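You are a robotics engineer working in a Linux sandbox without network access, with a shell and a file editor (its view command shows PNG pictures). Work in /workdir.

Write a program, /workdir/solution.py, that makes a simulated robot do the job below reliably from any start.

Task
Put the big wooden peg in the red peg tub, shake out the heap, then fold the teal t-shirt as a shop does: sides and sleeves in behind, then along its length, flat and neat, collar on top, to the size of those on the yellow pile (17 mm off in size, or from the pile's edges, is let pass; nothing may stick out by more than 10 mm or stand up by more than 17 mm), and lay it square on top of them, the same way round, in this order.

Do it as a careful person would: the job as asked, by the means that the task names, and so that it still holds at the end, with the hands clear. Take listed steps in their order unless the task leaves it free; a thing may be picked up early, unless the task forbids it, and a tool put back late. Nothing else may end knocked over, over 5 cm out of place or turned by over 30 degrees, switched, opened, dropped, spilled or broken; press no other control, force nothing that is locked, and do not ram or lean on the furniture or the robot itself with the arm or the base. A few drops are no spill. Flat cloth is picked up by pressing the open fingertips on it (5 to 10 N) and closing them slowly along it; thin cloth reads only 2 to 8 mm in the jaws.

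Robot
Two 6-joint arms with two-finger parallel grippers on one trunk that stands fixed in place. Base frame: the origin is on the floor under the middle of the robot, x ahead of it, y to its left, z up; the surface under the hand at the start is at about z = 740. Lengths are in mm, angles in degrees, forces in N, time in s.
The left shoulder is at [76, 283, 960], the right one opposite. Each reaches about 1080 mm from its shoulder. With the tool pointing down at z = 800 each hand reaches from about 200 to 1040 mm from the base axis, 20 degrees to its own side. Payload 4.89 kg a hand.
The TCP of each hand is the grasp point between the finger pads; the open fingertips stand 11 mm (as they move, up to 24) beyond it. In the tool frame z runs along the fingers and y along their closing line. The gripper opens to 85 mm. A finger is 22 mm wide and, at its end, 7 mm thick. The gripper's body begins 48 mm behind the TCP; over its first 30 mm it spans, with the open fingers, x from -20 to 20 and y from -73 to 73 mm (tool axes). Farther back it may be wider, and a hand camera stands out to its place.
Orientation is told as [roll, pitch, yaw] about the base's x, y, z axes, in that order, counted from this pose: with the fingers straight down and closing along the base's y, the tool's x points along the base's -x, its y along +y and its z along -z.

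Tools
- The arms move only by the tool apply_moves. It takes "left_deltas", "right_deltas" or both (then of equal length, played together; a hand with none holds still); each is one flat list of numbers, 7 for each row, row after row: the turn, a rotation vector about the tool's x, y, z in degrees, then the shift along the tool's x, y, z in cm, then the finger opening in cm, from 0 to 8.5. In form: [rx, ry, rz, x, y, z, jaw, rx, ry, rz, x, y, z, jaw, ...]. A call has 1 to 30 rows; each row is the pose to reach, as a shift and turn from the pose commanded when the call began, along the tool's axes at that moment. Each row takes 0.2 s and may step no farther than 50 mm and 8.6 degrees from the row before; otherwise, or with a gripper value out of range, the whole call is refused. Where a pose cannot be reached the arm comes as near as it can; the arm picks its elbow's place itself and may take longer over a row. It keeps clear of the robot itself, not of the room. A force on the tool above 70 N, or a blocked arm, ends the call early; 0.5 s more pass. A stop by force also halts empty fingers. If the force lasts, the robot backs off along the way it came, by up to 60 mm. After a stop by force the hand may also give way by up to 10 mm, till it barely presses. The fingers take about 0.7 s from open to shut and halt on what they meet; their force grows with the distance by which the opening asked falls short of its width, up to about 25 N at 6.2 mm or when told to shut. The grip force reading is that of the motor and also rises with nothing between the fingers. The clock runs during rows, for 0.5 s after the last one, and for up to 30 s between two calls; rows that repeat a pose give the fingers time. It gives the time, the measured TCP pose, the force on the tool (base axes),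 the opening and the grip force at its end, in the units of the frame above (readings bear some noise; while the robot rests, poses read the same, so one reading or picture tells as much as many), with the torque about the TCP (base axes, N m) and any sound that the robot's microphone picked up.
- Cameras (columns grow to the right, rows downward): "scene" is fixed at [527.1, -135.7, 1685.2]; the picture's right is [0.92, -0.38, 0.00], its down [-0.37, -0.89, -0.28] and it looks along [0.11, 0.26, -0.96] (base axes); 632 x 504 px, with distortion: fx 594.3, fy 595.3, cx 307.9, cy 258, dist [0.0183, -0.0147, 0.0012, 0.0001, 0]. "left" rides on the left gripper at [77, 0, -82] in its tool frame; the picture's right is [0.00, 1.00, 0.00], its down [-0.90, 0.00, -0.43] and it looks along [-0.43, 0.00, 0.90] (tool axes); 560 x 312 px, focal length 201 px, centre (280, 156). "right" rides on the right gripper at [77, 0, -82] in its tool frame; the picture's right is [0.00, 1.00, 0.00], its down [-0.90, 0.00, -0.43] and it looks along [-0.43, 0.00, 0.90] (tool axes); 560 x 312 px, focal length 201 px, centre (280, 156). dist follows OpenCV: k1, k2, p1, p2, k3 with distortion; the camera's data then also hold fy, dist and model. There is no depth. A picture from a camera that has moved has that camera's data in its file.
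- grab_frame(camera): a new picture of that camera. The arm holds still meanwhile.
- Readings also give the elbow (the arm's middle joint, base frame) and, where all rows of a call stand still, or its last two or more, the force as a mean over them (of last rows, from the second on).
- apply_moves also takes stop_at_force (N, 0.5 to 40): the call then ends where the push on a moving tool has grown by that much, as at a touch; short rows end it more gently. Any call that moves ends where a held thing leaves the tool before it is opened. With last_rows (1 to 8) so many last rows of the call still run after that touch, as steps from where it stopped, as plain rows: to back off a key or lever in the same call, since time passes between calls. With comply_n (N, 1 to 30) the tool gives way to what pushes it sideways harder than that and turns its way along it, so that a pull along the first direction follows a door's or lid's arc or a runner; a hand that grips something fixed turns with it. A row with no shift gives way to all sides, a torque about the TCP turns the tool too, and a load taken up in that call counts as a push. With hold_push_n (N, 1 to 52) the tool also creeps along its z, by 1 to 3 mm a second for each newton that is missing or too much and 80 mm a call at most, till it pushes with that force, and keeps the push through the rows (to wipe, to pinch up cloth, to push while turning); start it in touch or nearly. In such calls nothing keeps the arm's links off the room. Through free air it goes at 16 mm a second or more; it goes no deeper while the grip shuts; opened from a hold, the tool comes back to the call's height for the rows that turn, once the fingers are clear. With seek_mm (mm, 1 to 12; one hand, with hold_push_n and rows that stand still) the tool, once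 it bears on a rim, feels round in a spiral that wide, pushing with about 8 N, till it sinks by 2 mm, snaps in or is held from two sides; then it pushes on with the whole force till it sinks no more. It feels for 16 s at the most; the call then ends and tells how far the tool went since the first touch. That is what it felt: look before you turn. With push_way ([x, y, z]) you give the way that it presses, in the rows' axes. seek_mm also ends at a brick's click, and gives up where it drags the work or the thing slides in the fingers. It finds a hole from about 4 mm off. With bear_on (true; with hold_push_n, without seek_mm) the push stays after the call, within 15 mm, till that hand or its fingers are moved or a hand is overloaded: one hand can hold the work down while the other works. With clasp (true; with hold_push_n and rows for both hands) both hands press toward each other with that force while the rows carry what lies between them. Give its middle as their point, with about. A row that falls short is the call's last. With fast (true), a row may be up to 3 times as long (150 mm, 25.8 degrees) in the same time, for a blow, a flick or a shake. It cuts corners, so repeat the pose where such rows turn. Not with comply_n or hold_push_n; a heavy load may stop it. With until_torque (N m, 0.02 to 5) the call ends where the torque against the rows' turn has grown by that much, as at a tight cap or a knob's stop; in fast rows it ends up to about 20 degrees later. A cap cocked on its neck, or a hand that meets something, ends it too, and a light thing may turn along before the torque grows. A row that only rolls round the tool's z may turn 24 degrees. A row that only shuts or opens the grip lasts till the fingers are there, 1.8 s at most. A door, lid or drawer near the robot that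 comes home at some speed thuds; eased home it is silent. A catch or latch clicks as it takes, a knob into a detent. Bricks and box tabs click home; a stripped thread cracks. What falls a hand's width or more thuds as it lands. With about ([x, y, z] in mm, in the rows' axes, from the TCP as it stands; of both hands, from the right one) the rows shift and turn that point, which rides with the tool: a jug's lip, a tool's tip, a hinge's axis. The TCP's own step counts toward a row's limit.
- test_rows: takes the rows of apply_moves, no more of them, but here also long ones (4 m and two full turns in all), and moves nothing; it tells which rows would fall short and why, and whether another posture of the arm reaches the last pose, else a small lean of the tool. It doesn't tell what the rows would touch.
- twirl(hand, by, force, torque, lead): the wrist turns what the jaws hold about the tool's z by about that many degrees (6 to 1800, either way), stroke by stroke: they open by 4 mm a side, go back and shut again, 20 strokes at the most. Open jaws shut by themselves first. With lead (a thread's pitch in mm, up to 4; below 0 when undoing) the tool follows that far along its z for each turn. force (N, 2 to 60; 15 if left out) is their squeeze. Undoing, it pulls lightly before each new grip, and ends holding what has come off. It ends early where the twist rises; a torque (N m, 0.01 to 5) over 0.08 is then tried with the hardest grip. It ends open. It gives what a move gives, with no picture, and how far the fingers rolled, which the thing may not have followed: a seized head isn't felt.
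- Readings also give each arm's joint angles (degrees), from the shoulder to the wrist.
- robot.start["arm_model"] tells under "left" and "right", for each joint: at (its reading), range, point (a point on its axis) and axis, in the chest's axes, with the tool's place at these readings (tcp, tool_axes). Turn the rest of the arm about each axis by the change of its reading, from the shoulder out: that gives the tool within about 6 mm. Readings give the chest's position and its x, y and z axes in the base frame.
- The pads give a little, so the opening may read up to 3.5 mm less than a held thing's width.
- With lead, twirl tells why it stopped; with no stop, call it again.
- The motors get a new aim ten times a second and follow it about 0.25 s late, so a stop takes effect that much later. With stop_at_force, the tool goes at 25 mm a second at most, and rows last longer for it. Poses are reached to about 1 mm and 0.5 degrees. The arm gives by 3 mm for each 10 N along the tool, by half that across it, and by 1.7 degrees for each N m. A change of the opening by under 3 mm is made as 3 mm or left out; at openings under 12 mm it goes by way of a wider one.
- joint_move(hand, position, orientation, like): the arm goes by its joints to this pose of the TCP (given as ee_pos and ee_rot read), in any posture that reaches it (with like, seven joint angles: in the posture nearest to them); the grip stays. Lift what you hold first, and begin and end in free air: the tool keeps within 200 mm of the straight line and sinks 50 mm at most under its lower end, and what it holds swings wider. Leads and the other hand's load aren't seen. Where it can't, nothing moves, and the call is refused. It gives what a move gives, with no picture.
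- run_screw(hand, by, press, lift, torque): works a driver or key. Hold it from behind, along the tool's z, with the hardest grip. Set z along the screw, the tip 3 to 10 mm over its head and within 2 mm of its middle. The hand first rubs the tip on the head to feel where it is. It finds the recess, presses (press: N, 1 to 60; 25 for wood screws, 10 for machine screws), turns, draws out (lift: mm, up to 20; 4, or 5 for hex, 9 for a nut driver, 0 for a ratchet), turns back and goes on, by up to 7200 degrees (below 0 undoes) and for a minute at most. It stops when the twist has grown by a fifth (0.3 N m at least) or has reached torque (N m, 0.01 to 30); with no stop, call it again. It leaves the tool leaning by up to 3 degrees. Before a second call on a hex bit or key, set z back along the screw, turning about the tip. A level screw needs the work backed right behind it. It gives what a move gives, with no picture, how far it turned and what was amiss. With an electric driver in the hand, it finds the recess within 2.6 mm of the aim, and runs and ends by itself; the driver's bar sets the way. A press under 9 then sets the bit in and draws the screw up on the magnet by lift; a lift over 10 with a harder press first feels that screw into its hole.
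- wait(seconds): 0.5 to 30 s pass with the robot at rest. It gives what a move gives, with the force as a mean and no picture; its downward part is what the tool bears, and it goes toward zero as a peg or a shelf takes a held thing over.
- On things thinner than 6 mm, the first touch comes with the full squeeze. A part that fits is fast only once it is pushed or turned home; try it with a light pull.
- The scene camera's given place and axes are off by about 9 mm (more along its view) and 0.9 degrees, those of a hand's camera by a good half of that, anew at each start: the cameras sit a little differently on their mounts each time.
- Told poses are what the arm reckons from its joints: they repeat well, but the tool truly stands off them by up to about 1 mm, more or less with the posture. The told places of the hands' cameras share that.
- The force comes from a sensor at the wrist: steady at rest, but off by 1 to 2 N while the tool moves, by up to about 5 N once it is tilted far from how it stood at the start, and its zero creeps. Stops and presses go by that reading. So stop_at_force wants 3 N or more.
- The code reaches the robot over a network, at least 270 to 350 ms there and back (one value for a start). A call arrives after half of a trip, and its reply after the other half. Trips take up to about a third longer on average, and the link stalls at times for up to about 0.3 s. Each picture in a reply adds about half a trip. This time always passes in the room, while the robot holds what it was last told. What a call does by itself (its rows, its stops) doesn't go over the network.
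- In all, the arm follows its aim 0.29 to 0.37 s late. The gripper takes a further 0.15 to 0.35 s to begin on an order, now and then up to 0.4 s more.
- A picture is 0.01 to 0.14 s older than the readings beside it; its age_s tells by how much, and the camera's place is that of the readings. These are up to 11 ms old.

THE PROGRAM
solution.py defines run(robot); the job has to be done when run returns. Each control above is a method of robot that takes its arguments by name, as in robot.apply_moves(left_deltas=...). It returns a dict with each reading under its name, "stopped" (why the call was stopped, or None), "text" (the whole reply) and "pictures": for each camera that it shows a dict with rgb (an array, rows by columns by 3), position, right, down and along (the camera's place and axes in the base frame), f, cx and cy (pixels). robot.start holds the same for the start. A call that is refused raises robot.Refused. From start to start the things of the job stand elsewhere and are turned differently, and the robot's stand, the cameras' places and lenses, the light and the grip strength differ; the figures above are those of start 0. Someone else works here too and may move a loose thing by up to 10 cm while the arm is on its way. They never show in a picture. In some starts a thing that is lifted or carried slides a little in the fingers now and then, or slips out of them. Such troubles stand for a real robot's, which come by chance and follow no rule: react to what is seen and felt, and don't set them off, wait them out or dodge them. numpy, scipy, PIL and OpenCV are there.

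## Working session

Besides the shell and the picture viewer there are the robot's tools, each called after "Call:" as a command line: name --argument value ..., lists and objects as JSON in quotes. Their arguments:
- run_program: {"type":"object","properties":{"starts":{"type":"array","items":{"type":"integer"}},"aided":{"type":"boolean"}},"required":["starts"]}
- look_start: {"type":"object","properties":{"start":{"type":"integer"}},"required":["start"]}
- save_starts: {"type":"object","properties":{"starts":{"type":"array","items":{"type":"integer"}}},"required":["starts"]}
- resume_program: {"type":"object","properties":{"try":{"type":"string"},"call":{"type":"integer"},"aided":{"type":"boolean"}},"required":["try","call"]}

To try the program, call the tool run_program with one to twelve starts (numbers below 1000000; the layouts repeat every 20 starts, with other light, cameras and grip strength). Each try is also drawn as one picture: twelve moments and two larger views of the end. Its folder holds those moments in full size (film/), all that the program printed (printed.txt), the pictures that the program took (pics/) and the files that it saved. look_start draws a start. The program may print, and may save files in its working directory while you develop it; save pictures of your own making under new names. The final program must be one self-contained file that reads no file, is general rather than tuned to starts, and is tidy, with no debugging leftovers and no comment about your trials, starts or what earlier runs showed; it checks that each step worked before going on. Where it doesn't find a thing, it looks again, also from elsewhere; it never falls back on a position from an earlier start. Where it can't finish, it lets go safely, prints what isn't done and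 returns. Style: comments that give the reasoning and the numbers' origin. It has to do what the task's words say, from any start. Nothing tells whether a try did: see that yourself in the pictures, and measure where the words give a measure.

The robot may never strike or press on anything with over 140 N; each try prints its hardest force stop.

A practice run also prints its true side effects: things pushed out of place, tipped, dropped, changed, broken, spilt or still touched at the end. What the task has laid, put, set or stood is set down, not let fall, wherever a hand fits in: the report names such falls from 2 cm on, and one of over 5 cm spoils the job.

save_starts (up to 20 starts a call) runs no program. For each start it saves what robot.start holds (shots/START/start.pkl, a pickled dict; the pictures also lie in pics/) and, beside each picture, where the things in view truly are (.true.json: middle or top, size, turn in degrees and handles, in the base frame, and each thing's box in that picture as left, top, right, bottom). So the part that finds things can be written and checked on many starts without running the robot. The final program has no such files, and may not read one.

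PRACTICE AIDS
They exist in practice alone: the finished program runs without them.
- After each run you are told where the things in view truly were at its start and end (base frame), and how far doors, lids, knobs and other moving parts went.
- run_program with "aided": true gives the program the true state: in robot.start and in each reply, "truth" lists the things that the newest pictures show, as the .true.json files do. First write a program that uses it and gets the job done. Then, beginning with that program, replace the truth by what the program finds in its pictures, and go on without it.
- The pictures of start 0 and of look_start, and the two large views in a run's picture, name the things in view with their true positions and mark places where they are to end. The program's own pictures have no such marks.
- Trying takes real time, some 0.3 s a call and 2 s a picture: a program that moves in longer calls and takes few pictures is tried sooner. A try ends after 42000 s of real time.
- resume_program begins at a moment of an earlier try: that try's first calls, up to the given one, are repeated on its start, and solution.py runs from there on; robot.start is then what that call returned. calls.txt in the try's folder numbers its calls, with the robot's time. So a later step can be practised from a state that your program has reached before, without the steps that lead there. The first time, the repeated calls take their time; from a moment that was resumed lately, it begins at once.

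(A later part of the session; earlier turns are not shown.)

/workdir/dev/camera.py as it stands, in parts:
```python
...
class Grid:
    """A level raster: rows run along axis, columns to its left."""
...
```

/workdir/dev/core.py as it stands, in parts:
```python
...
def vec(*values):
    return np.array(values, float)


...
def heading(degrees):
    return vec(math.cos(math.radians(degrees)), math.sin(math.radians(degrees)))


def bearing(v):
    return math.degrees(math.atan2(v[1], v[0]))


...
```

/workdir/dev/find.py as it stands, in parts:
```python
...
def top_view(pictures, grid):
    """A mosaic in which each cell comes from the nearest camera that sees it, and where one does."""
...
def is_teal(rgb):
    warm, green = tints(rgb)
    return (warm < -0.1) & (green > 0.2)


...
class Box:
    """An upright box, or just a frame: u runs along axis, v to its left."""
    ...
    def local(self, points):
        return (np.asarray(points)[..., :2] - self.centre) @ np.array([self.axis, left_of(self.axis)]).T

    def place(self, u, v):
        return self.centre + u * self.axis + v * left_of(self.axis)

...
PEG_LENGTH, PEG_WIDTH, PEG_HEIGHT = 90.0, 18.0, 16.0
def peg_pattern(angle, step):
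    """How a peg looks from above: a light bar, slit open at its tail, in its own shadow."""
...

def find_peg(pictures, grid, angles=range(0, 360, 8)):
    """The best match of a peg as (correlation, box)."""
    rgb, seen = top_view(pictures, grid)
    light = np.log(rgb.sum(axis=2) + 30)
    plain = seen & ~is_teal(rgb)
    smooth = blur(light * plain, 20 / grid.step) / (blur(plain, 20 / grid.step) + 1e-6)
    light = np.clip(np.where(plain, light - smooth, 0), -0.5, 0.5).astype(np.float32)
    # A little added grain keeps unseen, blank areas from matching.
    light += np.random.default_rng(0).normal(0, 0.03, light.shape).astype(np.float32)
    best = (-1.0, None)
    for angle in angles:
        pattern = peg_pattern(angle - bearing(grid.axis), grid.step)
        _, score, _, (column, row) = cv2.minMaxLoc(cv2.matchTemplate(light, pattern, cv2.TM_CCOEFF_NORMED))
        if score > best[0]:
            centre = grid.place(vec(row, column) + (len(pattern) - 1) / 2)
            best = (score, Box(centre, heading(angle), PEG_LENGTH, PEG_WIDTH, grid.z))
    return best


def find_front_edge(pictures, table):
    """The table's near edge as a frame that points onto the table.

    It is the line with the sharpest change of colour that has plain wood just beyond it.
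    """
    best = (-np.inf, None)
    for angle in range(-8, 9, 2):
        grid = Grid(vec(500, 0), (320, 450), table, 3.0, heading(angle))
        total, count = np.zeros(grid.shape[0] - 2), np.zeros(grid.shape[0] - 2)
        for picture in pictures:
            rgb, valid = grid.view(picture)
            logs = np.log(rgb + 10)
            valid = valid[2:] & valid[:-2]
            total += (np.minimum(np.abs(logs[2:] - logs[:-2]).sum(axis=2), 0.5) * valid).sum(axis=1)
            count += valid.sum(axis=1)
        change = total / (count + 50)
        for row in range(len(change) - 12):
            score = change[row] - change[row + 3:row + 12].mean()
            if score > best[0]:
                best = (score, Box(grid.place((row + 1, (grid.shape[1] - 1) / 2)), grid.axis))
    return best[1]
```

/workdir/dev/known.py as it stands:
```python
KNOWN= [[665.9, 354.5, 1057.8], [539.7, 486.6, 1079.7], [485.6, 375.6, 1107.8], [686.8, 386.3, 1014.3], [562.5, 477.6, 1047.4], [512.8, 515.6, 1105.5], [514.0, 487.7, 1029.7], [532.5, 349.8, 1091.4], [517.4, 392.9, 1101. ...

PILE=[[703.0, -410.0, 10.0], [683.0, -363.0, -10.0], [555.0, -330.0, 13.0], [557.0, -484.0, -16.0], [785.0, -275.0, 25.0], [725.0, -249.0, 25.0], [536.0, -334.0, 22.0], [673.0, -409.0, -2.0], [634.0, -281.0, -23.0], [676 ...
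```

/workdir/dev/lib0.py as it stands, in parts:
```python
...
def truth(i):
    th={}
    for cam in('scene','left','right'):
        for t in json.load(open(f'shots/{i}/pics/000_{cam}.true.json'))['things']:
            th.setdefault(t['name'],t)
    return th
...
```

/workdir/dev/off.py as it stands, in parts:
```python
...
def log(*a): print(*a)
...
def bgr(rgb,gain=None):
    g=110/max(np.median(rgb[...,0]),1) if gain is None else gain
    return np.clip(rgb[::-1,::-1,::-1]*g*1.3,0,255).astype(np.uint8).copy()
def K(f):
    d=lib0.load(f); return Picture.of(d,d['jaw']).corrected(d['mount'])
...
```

```bash
cd /workdir
ls runs/017_start204 | head -40; grep -h "pinched" runs/017_start*/log.txt | wc -l; for s in 200 202 203 205 207 209 212 213 214 216 217; do awk '/== across/{f=1} f&&/pinched/{print; exit}' runs/017_start$s/log.txt | sed -E 's/F\[[^]]*\]//g' | cut -c1-200; done; cat dev/dry.py; sed -n 1,30p runs/017_start217/calls.txt | cut -c1-200
```

```text
01_survey_left.json
01_survey_left.png
02_survey_right.json
02_survey_right.png
03_survey_left.json
03_survey_left.png
04_survey_right.json
04_survey_right.png
05_survey_left.json
05_survey_left.png
06_survey_right.json
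06_survey_right.png
07_survey_left.json
07_survey_left.png
08_survey_right.json
08_survey_right.png
09_survey_right.json
09_survey_right.png
10_survey_left.json
10_survey_left.png
calls.txt
film
film.png
log.txt
pics
printed.txt
solution.py
66
    pinched t 223.1 w2518 | l [944, 26, 746] y-80 l[5, -28]  gap 4.0 | r [943, -109, 747] y90 l[0, 32]  gap 3.6 clr 120
    pinched t 195.4 w1966 | l [813, 139, 742] y-87 l[0, -4]  gap 4.8 | r [816, 7, 743] y93 l[0, 4]  gap 3.6 clr 59
    pinched t 193.2 w1924 | l [865, 44, 742] y-92 l[0, 0]  gap 3.5 | r [864, -95, 742] y88 l[0, 4]  gap 3.9 clr 58
    pinched t 202.4 w1956 | l [956, 222, 745] y-86 l[1, -16]  gap 1.5 | r [953, 85, 747] y64 l[16, 32]  gap 2.3 clr 118
    pinched t 229.2 w1966 | l [915, 90, 743] y-87 l[1, -12]  gap 3.0 | r [915, -47, 746] y93 l[-1, 24]  gap 3.4 clr 118
    pinched t 192.9 w1929 | l [862, 190, 743] y-88 l[0, 0]  gap 2.7 | r [859, 51, 745] y92 l[-1, 16]  gap 2.7 clr 83
    pinched t 186.8 w1863 | l [821, 89, 742] y-88 l[0, 0]  gap 3.9 | r [827, -51, 743] y92 l[0, 4]  gap 1.6 clr 59
    pinched t 188.4 w2051 | l [811, 23, 743] y-91 l[0, 0]  gap 4.1 | r [804, -117, 742] y89 l[0, 4]  gap 6.0 clr 58
    pinched t 193.6 w1964 | l [852, 179, 742] y-90 l[0, 0]  gap 4.4 | r [849, 40, 743] y90 l[0, 8]  gap 4.8 clr 66
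    pinched t 197.3 w1890 | l [859, 188, 741] y-90 l[0, 0]  gap 4.2 | r [861, 48, 743] y90 l[0, 12]  gap 3.0 clr 76
    pinched t 191.7 w1849 | l [860, 254, 742] y-87 l[0, 0]  gap 3.6 | r [868, 119, 747] y93 l[-2, 36]  gap 3.1 clr 116
# dry run: ideal arms, paper-fold cloth, synthetic top views. usage: dry.py [layouts]
import sys,os,re,traceback,time; sys.path.insert(0,'/workdir/dev')
os.environ['OMP_NUM_THREADS']='1'; os.environ['OPENBLAS_NUM_THREADS']='1'
import numpy as np, cv2
cv2.setNumThreads(1)
from scipy.spatial.transform import Rotation as Rot
os.chdir('/workdir')
from lib0 import start,truth
from known import PILE
FRONT=[520,470,370,320,520,520,320,470,370,420,420,320,370,370,420,470,420,420,470,520]
O0=(0,3,4,7,8,9,11,12,15,16,17)
D=np.diag([-1.,1,-1]); H=('left','right')
hd=lambda a:np.array([np.cos(np.radians(a)),np.sin(np.radians(a))]); lf=lambda v:np.array([-v[1],v[0]])
def dense(poly):
    poly=np.array(poly,float); g=np.mgrid[-300:500:2.,-300:300:2.].reshape(2,-1).T
    from matplotlib.path import Path
    return g[Path(poly).contains_points(g)]
def dense(poly):
    m=np.zeros((500,400),np.uint8); cv2.fillPoly(m,[np.round((np.array(poly,float)[:,::-1]+(400,400))/2).astype(np.int32)],1)
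    return np.argwhere(m)*2.-400
half=[(0,52),(45,135),(108,230),(172,182),(165,153),(435,150)]
SHIRT=dense([(25,0)]+half+[(u,-v) for u,v in half[::-1]])
class Fake:
    class Refused(Exception): pass
    def __init__(s,i,ns):
        s.i=i; s.start=start(i); s.T=truth(i); s.ns=ns; s.r=dict(s.start); s.t=0; s.minclr=999; s.bad=0; s.calls=0; s.minobs=999
        s.peg=np.array(s.T['big wooden peg']['centre'][:2]),s.T['big wooden peg']['yaw']
        t=s.T['red peg tub']; s.tub=ns['Box'](np.array(t['centre'][:2]),hd(t['yaw']+90),140,90,780)
        s.pile=ns['Box'](np.array(PILE[i][:2]),hd(PILE[i][2]),218,183,791)
        c=np.array(s.T['teal t-shirt']['centre'][:2]); sg=1 if i in O0 else -1
        s.cloth=c+sg*dense([(104,70),(40,80),(-30,60),(-60,0),(-112,-72),(-50,-100),(20,-95),(85,-30)]); s.sun=None
        s.held={}; s.state='heap'; s.high=0; s.tips={}
    def apply_moves(s,**k):
        f=3 if k.get('fast') else 1; seq={}; s.calls+=1; ns=s.ns
        for h in H:
            p=np.array(s.r[h+'_ee_pos']);R=Rot.from_euler('xyz',s.r[h+'_ee_rot'],degrees=True).as_matrix()@D
            rows=np.array(k.get(h+'_deltas',[0]*6+[min(s.r.get(h+'_jaw',85),85)/10])).reshape(-1,7); assert len(rows)<=30
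            prev=np.zeros(7); seq[h]=[]
            for r in rows:
                assert np.linalg.norm(r[3:6]-prev[3:6])<=5*f and np.degrees((Rot.from_rotvec(prev[:3],degrees=True).inv()*Rot.from_rotvec(r[:3],degrees=True)).magnitude())<=8.6*f and 0<=r[6]<=8.5,(h,r,prev)
                prev=r; seq[h].append((p+R@r[3:6]*10,R@Rot.from_rotvec(r[:3],degrees=True).as_matrix(),r[6]*10))
        n=max(map(len,seq.values())); s.t+=0.9; s.r['stopped']=None; s.r['text']=''
        for i in range(n):
            P={}; s.t+=0.2
            for h in seq:
                p,R,j=seq[h][min(i,len(seq[h])-1)]
                s.r[h+'_ee_pos']=list(p); s.r[h+'_ee_rot']=list(Rot.from_matrix(R@D).as_euler('xyz',degrees=True)); s.r[h+'_jaw']=j
                A=ns['Arms'].__new__(ns['Arms']); A.reply=s.r; P[h]=A.measured(h,ns['Pose'](np.zeros(3),jaw=j,yaw=s.tips[h].yaw if h in s.tips else 0))
                tip=P[h].tip; s.tips[h]=P[h]
                if j<1 and h not in s.held and s.r[h+'_finger_gap']>10 and tip[2]<860:
                    if np.linalg.norm(tip[:2]-s.peg[0])<8 and tip[2]<750: s.held[h]='peg'
                    elif np.linalg.norm(s.cloth-tip[:2],axis=1).min()<8 and 'hold_push_n' in k: s.held[h]=tip[:2].copy(); s.high=0
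                if h in s.held: s.high=max(s.high,tip[2])
                s.r[h+'_finger_gap']=max(j,0 if h not in s.held else 18 if isinstance(s.held[h],str) else 4)
                floor=791 if s.pile.distance(tip[None]*[1,1,0])[0]<0 else 746 if s.tub.distance(tip[None]*[1,1,0])[0]<0 else 740
                if k.get('stop_at_force') and tip[2]<floor: s.r['stopped']='force'; s.r[h+'_ee_pos'][2]+=floor-tip[2]
                pts=ns['hand_points'](P[h]); o=min(s.tub.distance(pts).min(),s.pile.distance(pts).min())
                if ns['DEV']['stage'] not in('survey',) and o<min(s.minobs-3,0) and floor==740: s.minobs=o; s.say('obstacle %.0f'%o,P)
            if k.get('stop_at_force') and len(s.held)==2 and np.linalg.norm(P['left'].tip-P['right'].tip)>(268 if s.state=='hem' else 465): s.r['stopped']='force'
            rel=[h for h in s.held if s.r[h+'_jaw']>20]
            if rel: s.release(rel,P)
            st=ns['STRETCH']; ns['STRETCH']=816; c=ns['arm_clearance'](P); ns['STRETCH']=st
            if c<48 and c<s.minclr-3 and s.bad<3: s.bad+=1; s.say('clr %.0f'%c,P)
            s.minclr=min(s.minclr,c)
            if s.r['stopped']: break
        s.r['t']=round(s.t,1)
        return dict(s.r)
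    def say(s,w,P): print('  L%d %s t%.0f %s'%(s.i,s.ns['DEV']['stage'],s.t,w),[(np.round(p.tip).astype(int).tolist(),round(p.yaw),np.round(p.lean).astype(int).tolist()) for p in P.values()])
    def release(s,rel,P):
        a=[s.held.pop(h) for h in rel]
        if isinstance(a[0],str): s.peg=P[rel[0]].tip[:2],P[rel[0]].yaw; return
        a=np.mean(a,axis=0); b=np.mean([P[h].tip[:2] for h in rel],axis=0)
        if len(rel)==2:
            ac=P['left'].tip[:2]-P['right'].tip[:2]; w=np.linalg.norm(ac); ac/=w; fw=-lf(ac)
        if s.ns['DEV']['stage'] in('pile','hang','laid','open'):
            q=SHIRT[(SHIRT[:,0]<222)&(abs(SHIRT[:,1])<90)]; s.cloth=b+fw*(48-q[:,:1])+ac*q[:,1:]; s.state='done'
        elif s.high>1050 and w>350:
            q=SHIRT[SHIRT[:,0]>88]; s.cloth=b+fw*(q[:,:1]-108)+ac*q[:,1:]; s.state='hem'
            s.sun=b+fw*10 if s.i not in O0 else None
            if os.environ.get('FLIP'): s.sun=b+fw*10 if s.i in O0 else None
        elif s.high>1050:
            s.cloth=b+fw*(SHIRT[:,:1]-400)+ac*SHIRT[:,1:]; s.sun=None; s.state='flat'
        else:
            n=(a-b)/np.linalg.norm(a-b); m=(a+b)/2-n*(10 if len(rel)==2 else 0); d=(s.cloth-m)@n
            near=np.ones(len(d),bool) if len(rel)==2 else abs((s.cloth-a)@lf(n))<150
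            s.cloth=s.cloth-2*(np.maximum(d,0)*near)[:,None]*n
    def wait(s,seconds): return dict(s.r)
    def grab_frame(s,camera):
        s.t+=0.6; d=dict(s.start['pictures'][camera])
        if camera!='scene':
            R=Rot.from_euler('xyz',s.r[camera+'_ee_rot'],degrees=True).as_matrix()@D
            d.update(position=np.array(s.r[camera+'_ee_pos'])+R@[77,0,-82],right=R@[0,1,0],down=R@[-.903,0,-.43],along=R@[-.43,0,.903])
        return dict(pictures={camera:d})
    def top_view(s,pictures,grid):
        ns=s.ns; seen=s.real(pictures,grid)[1]; pl=grid.place(np.indices(grid.shape).transpose(1,2,0))
        im=np.zeros(grid.shape+(3,),np.float32); im[:]=(140,103,70)
        inb=lambda b:(abs(b.local(pl))<(b.length/2,b.width/2)).all(2)
        im[inb(s.tub)]=(160,70,65); im[inb(s.pile)]=(200,165,80)
        r=np.linalg.norm(pl-s.pile.place(90,0),axis=2); im[(abs(r-40)<3)&inb(s.pile)]*=0.7
        pb=ns['Box'](s.peg[0],hd(s.peg[1]),90,18); bar=inb(pb); im*=1-0.6*ns['blur'](bar,7/grid.step)[...,None]
        q=pb.local(pl); im[bar&(abs(q[...,1])>-0.17*(q[...,0]+3))]=(190,150,100)
        m=np.zeros(grid.shape,np.uint8); c=np.round(grid.cell(s.cloth)).astype(int); c=c[(c>=0).all(1)&(c<grid.shape).all(1)]; m[c[:,0],c[:,1]]=1
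        m=cv2.morphologyEx(m,cv2.MORPH_CLOSE,np.ones((5,5),np.uint8)); im[m>0]=(65,105,100)
        if s.sun is not None: im[np.linalg.norm(pl-s.sun,axis=2)<24]=230
        return im,seen
def one(i):
    ns={'__name__':'sol'}; import types; mod=types.ModuleType('sol'); sys.modules['sol']=mod; ns=mod.__dict__
    exec(compile(open('/workdir/solution.py').read(),'/workdir/solution.py','exec'),ns)
    f=Fake(i,ns); os.makedirs(f'/tmp/dry/{i}',exist_ok=True); os.chdir(f'/tmp/dry/{i}'); os.system('rm -f *')
    ns.setdefault('DEV',{'stage':'?'})
    f.real=ns['top_view']; ns['top_view']=f.top_view; ns['calibrate']=lambda *a:{h:np.zeros(6) for h in H}
    ns['find_front_edge']=lambda *a:ns['Box'](np.array([FRONT[i]+10.,0]),hd(0)); ns['keep']=lambda *a:ns['DEV'].update(n=ns['DEV']['n']+1)
    t=time.process_time(); ns['print']=lambda *a,**k:print(*a,**k) if k or 'Not' in str(a[0]) else None
    try: ns['run'](f)
    except Exception: print(i,traceback.format_exc()[-700:])
    os.chdir('/workdir'); L=open(f'/tmp/dry/{i}/log.txt').read()
    print('L%d %s t %.0f calls %d cpu %.0f clr %.0f'%(i,f.state,f.t,f.calls,time.process_time()-t,f.minclr),re.findall('MISHAP (.*)',L)[:2],flush=True)
if __name__=='__main__':
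    from multiprocessing import Pool
    with Pool(os.cpu_count(),maxtasksperchild=1) as p: p.map(one,[int(a) for a in sys.argv[1:]] or range(20),chunksize=1)
1 3.2 s apply_moves
2 3.6 s grab_frame
3 4.1 s grab_frame
4 7.5 s apply_moves
5 7.8 s grab_frame
6 8.3 s grab_frame
7 10.6 s apply_moves
8 10.9 s grab_frame
9 11.5 s grab_frame
10 14.1 s apply_moves
11 14.4 s grab_frame
12 14.9 s grab_frame
13 19.8 s apply_moves
14 22.6 s apply_moves
15 24.0 s apply_moves
16 26.6 s apply_moves
17 29.1 s apply_moves
18 30.5 s apply_moves
19 32.5 s apply_moves
20 35.6 s apply_moves
21 37.0 s apply_moves
22 38.5 s apply_moves
23 38.9 s grab_frame
24 42.0 s apply_moves
25 42.3 s grab_frame
26 44.9 s apply_moves
27 45.3 s grab_frame
28 47.1 s apply_moves
29 47.5 s grab_frame
30 49.2 s apply_moves
```

```bash
cd /workdir; cat > dev/t_peg.py <<'E'
exec(open('/workdir/dev/off.py').read())
from lib0 import truth
from known import PILE
import re
for run in sorted(glob.glob('/workdir/runs/017_start*')):
    s=int(run[-3:]); T=truth(s%20); pics=[K(f) for f in sorted(glob.glob(run+'/0[1-8]_survey*.png'))]
    edge=find_front_edge(pics,740); g=Grid(edge.place(300,0),(290,720),756,2.0,edge.axis)
    pile=Box(vec(*PILE[s%20][:2]),heading(PILE[s%20][2]),218+80,183+80,800)
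    a=find_peg(pics,g,range(0,360,6)); b=find_peg(pics,g,range(0,360,6),pile)
    c=vec(*T['big wooden peg']['centre'][:2])
    print(s,round(a[0],2),np.linalg.norm(a[1].centre-c).round(),round(b[0],2),np.linalg.norm(b[1].centre-c).round())
E
python3 - <<'E'
s=open('/workdir/dev/find.py').read()
s=s.replace('''def find_peg(pictures, grid, angles=range(0, 360, 8)):
    """The best match of a peg as (correlation, box)."""
    rgb, seen = top_view(pictures, grid)
    light = np.log(rgb.sum(axis=2) + 30)
    plain = seen & ~is_teal(rgb)
''','''def find_peg(pictures, grid, angles, board=None):
    """The best match of a peg as (correlation, box). The board's pale rim looks like one, so it is left out."""
    rgb, seen = top_view(pictures, grid)
    light = np.log(rgb.sum(axis=2) + 30)
    plain = seen & ~is_teal(rgb)
    if board is not None:
        places = grid.place(np.indices(grid.shape).transpose(1, 2, 0))
        plain &= (np.abs(board.local(places)) > (board.length / 2, board.width / 2)).any(axis=2)
''')
open('/workdir/dev/find.py','w').write(s)
E
python3 dev/t_peg.py
```

```text
200 0.61 4.0 0.61 4.0
202 0.66 9.0 0.66 9.0
203 0.59 6.0 0.59 6.0
204 0.49 28.0 0.49 28.0
205 0.73 4.0 0.73 4.0
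207 0.73 2.0 0.73 2.0
209 0.65 4.0 0.65 4.0
212 0.66 4.0 0.66 4.0
213 0.63 1.0 0.63 1.0
214 0.68 4.0 0.68 4.0
216 0.65 9.0 0.65 9.0
217 0.65 4.0 0.65 4.0
```

```bash
cd /workdir; head -5 runs/017_start204/log.txt | cut -c1-700; ls runs/017_start204/pics | head; cat > /tmp/a.py <<'E'
exec(open('/workdir/dev/off.py').read())
run='/workdir/runs/017_start204'
pics=[K(f) for f in sorted(glob.glob(run+'/0[1-8]_survey*.png'))]
edge=find_front_edge(pics,740); g=Grid(edge.place(300,0),(330,720),756,1.5,edge.axis)
cv2.imwrite('/workdir/v/a.png',bgr(top_view(pics,g)[0],1.0))
print(edge)
E
python3 /tmp/a.py
```

```text
calibrated 1119 648 0.19 [-0.1  0.1 -0.3  1.5 -2.  -4.3  0.2  0.1  0.3 -2.1  4.1 -8. ]
  not arrived: stopped in row 6 (left hand): the force on the tool changed by as much as was asked; the commanded pose now lies on the row's line, as far along as the tool got ["left joints allow a turn about the tool's z of: [90.0, -250.0]"] {'left': (array([583., 200., 700.]), array([583., 200., 755.]))}
  not arrived: stopped in row 12 (right hand): the force on the tool changed by as much as was asked; the commanded pose now lies on the row's line, as far along as the tool got ["right joints allow a turn about the tool's z of: [260.0, -80.0]"] {'right': (array([ 767., -324.,  760.]), array([ 767., -325.,  791.]))}
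  not arrived: stopped in row 12 (right hand): the force on the tool changed by as much as was asked; the commanded pose now lies on the row's line, as far along as the tool got ["right joints allow a turn about the tool's z of: [260.0, -90.0]"] {'right': (array([ 797., -230.,  760.]), array([ 797., -231.,  790.]))}
survey 755.4001827700714 Box(centre=array([533.,   0.]), axis=array([1., 0.]), length=0.0, width=0.0, top=0.0) Box(centre=array([669. , 387.9]), axis=array([-1. ,  0.3]), length=143.04002380371094, width=104.52001190185547, top=770.0) Box(centre=array([ 784.2, -275.3]), axis=array([0.9, 0.4]), length=217.6540069580078, width=183.0293426513672, top=np.float64(791.0000365540811)) Box(centre=array([ 909., -342.]), axis=array([0.8, 0.6]), length=90.0, width=18.0, top=756.0)
000_left.json
000_left.png
000_right.json
000_right.png
000_scene.json
000_scene.png
002_left.json
002_left.png
003_right.json
003_right.png
Box(centre=array([533.,   0.]), axis=array([1., 0.]), length=0.0, width=0.0, top=0.0)
```

View /workdir/v/a.png

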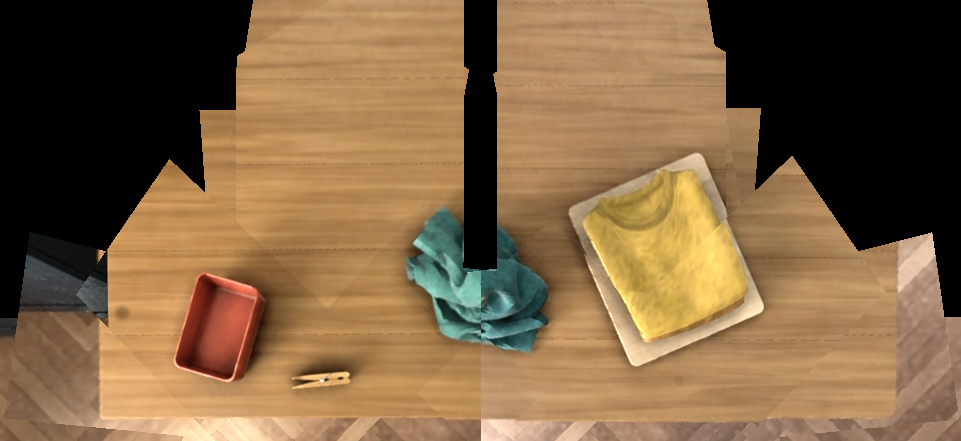

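```bash
cd /workdir; python3 - <<'E'
s=open('/workdir/dev/find.py').read()
old=s[s.index('    light = np.clip(np.where(plain, light - smooth'):s.index('def find_front_edge')]
new='''    # The margin lets a peg at the raster's border match; a little grain keeps blank areas from matching.
    margin = int(40 / grid.step)
    light = np.pad(np.clip(np.where(plain, light - smooth, 0), -0.5, 0.5), margin).astype(np.float32)
    light += np.random.default_rng(0).normal(0, 0.03, light.shape).astype(np.float32)
    best = (-1.0, None)
    for angle in range(0, 360, 6):
        pattern = peg_pattern(angle - bearing(grid.axis), grid.step)
        _, score, _, (column, row) = cv2.minMaxLoc(cv2.matchTemplate(light, pattern, cv2.TM_CCOEFF_NORMED))
        if score > best[0]:
            centre = grid.place(vec(row, column) + (len(pattern) - 1) / 2 - margin)
            best = (score, Box(centre, heading(angle), PEG_LENGTH, PEG_WIDTH, grid.z))
    return best


'''
s=s.replace(old,new).replace('def find_peg(pictures, grid, angles, board=None):','def find_peg(pictures, grid, board):')
s=s.replace('''    plain = seen & ~is_teal(rgb)
    if board is not None:
        places = grid.place(np.indices(grid.shape).transpose(1, 2, 0))
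        plain &= (np.abs(board.local(places)) > (board.length / 2, board.width / 2)).any(axis=2)
''','''    places = grid.place(np.indices(grid.shape).transpose(1, 2, 0))
    plain = seen & ~is_teal(rgb) & (np.abs(board.local(places)) > (board.length / 2, board.width / 2)).any(axis=2)
''')
open('/workdir/dev/find.py','w').write(s)
E
cat > dev/t_peg.py <<'E'
exec(open('/workdir/dev/off.py').read())
from lib0 import truth
from known import PILE
import re
for run in sorted(glob.glob('/workdir/runs/01[4567]_start*')):
    s=int(run[-3:]); T=truth(s%20); pics=[K(f) for f in sorted(glob.glob(run+'/0[1-8]_survey*.png'))]
    edge=find_front_edge(pics,740); g=Grid(edge.place(300,0),(290,720),756,2.0,edge.axis)
    pile=Box(vec(*PILE[s%20][:2]),heading(PILE[s%20][2]),218+70,183+70,800)
    b=find_peg(pics,g,pile)
    c=vec(*T['big wooden peg']['centre'][:2])
    print(s,round(b[0],2),np.linalg.norm(b[1].centre-c).round(),end=' | ')
E
python3 dev/t_peg.py
```

```text
141 0.68 5.0 | 143 0.61 10.0 | 145 0.68 3.0 | 150 0.62 1.0 | 152 0.61 1.0 | 153 0.66 5.0 | 154 0.7 4.0 | 155 0.61 0.0 | 156 0.6 3.0 | 157 0.64 1.0 | 158 0.66 3.0 | 159 0.71 5.0 | 160 0.63 12.0 | 161 0.73 8.0 | 162 0.69 7.0 | 163 0.58 6.0 | 165 0.69 4.0 | 166 0.59 2.0 | 167 0.71 9.0 | 169 0.63 4.0 | 171 0.5 12.0 | 173 0.62 5.0 | 176 0.59 2.0 | 177 0.67 6.0 | 181 0.71 1.0 | 182 0.66 4.0 | 183 0.56 7.0 | 186 0.56 7.0 | 187 0.7 2.0 | 188 0.59 1.0 | 189 0.62 4.0 | 190 0.66 1.0 | 191 0.61 9.0 | 192 0.68 11.0 | 196 0.64 1.0 | 197 0.66 4.0 | 200 0.61 4.0 | 202 0.66 9.0 | 203 0.59 6.0 | 204 0.67 2.0 | 205 0.73 4.0 | 207 0.74 2.0 | 209 0.65 4.0 | 212 0.66 4.0 | 213 0.63 1.0 | 214 0.68 4.0 | 216 0.65 7.0 | 217 0.65 4.0 | 
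```

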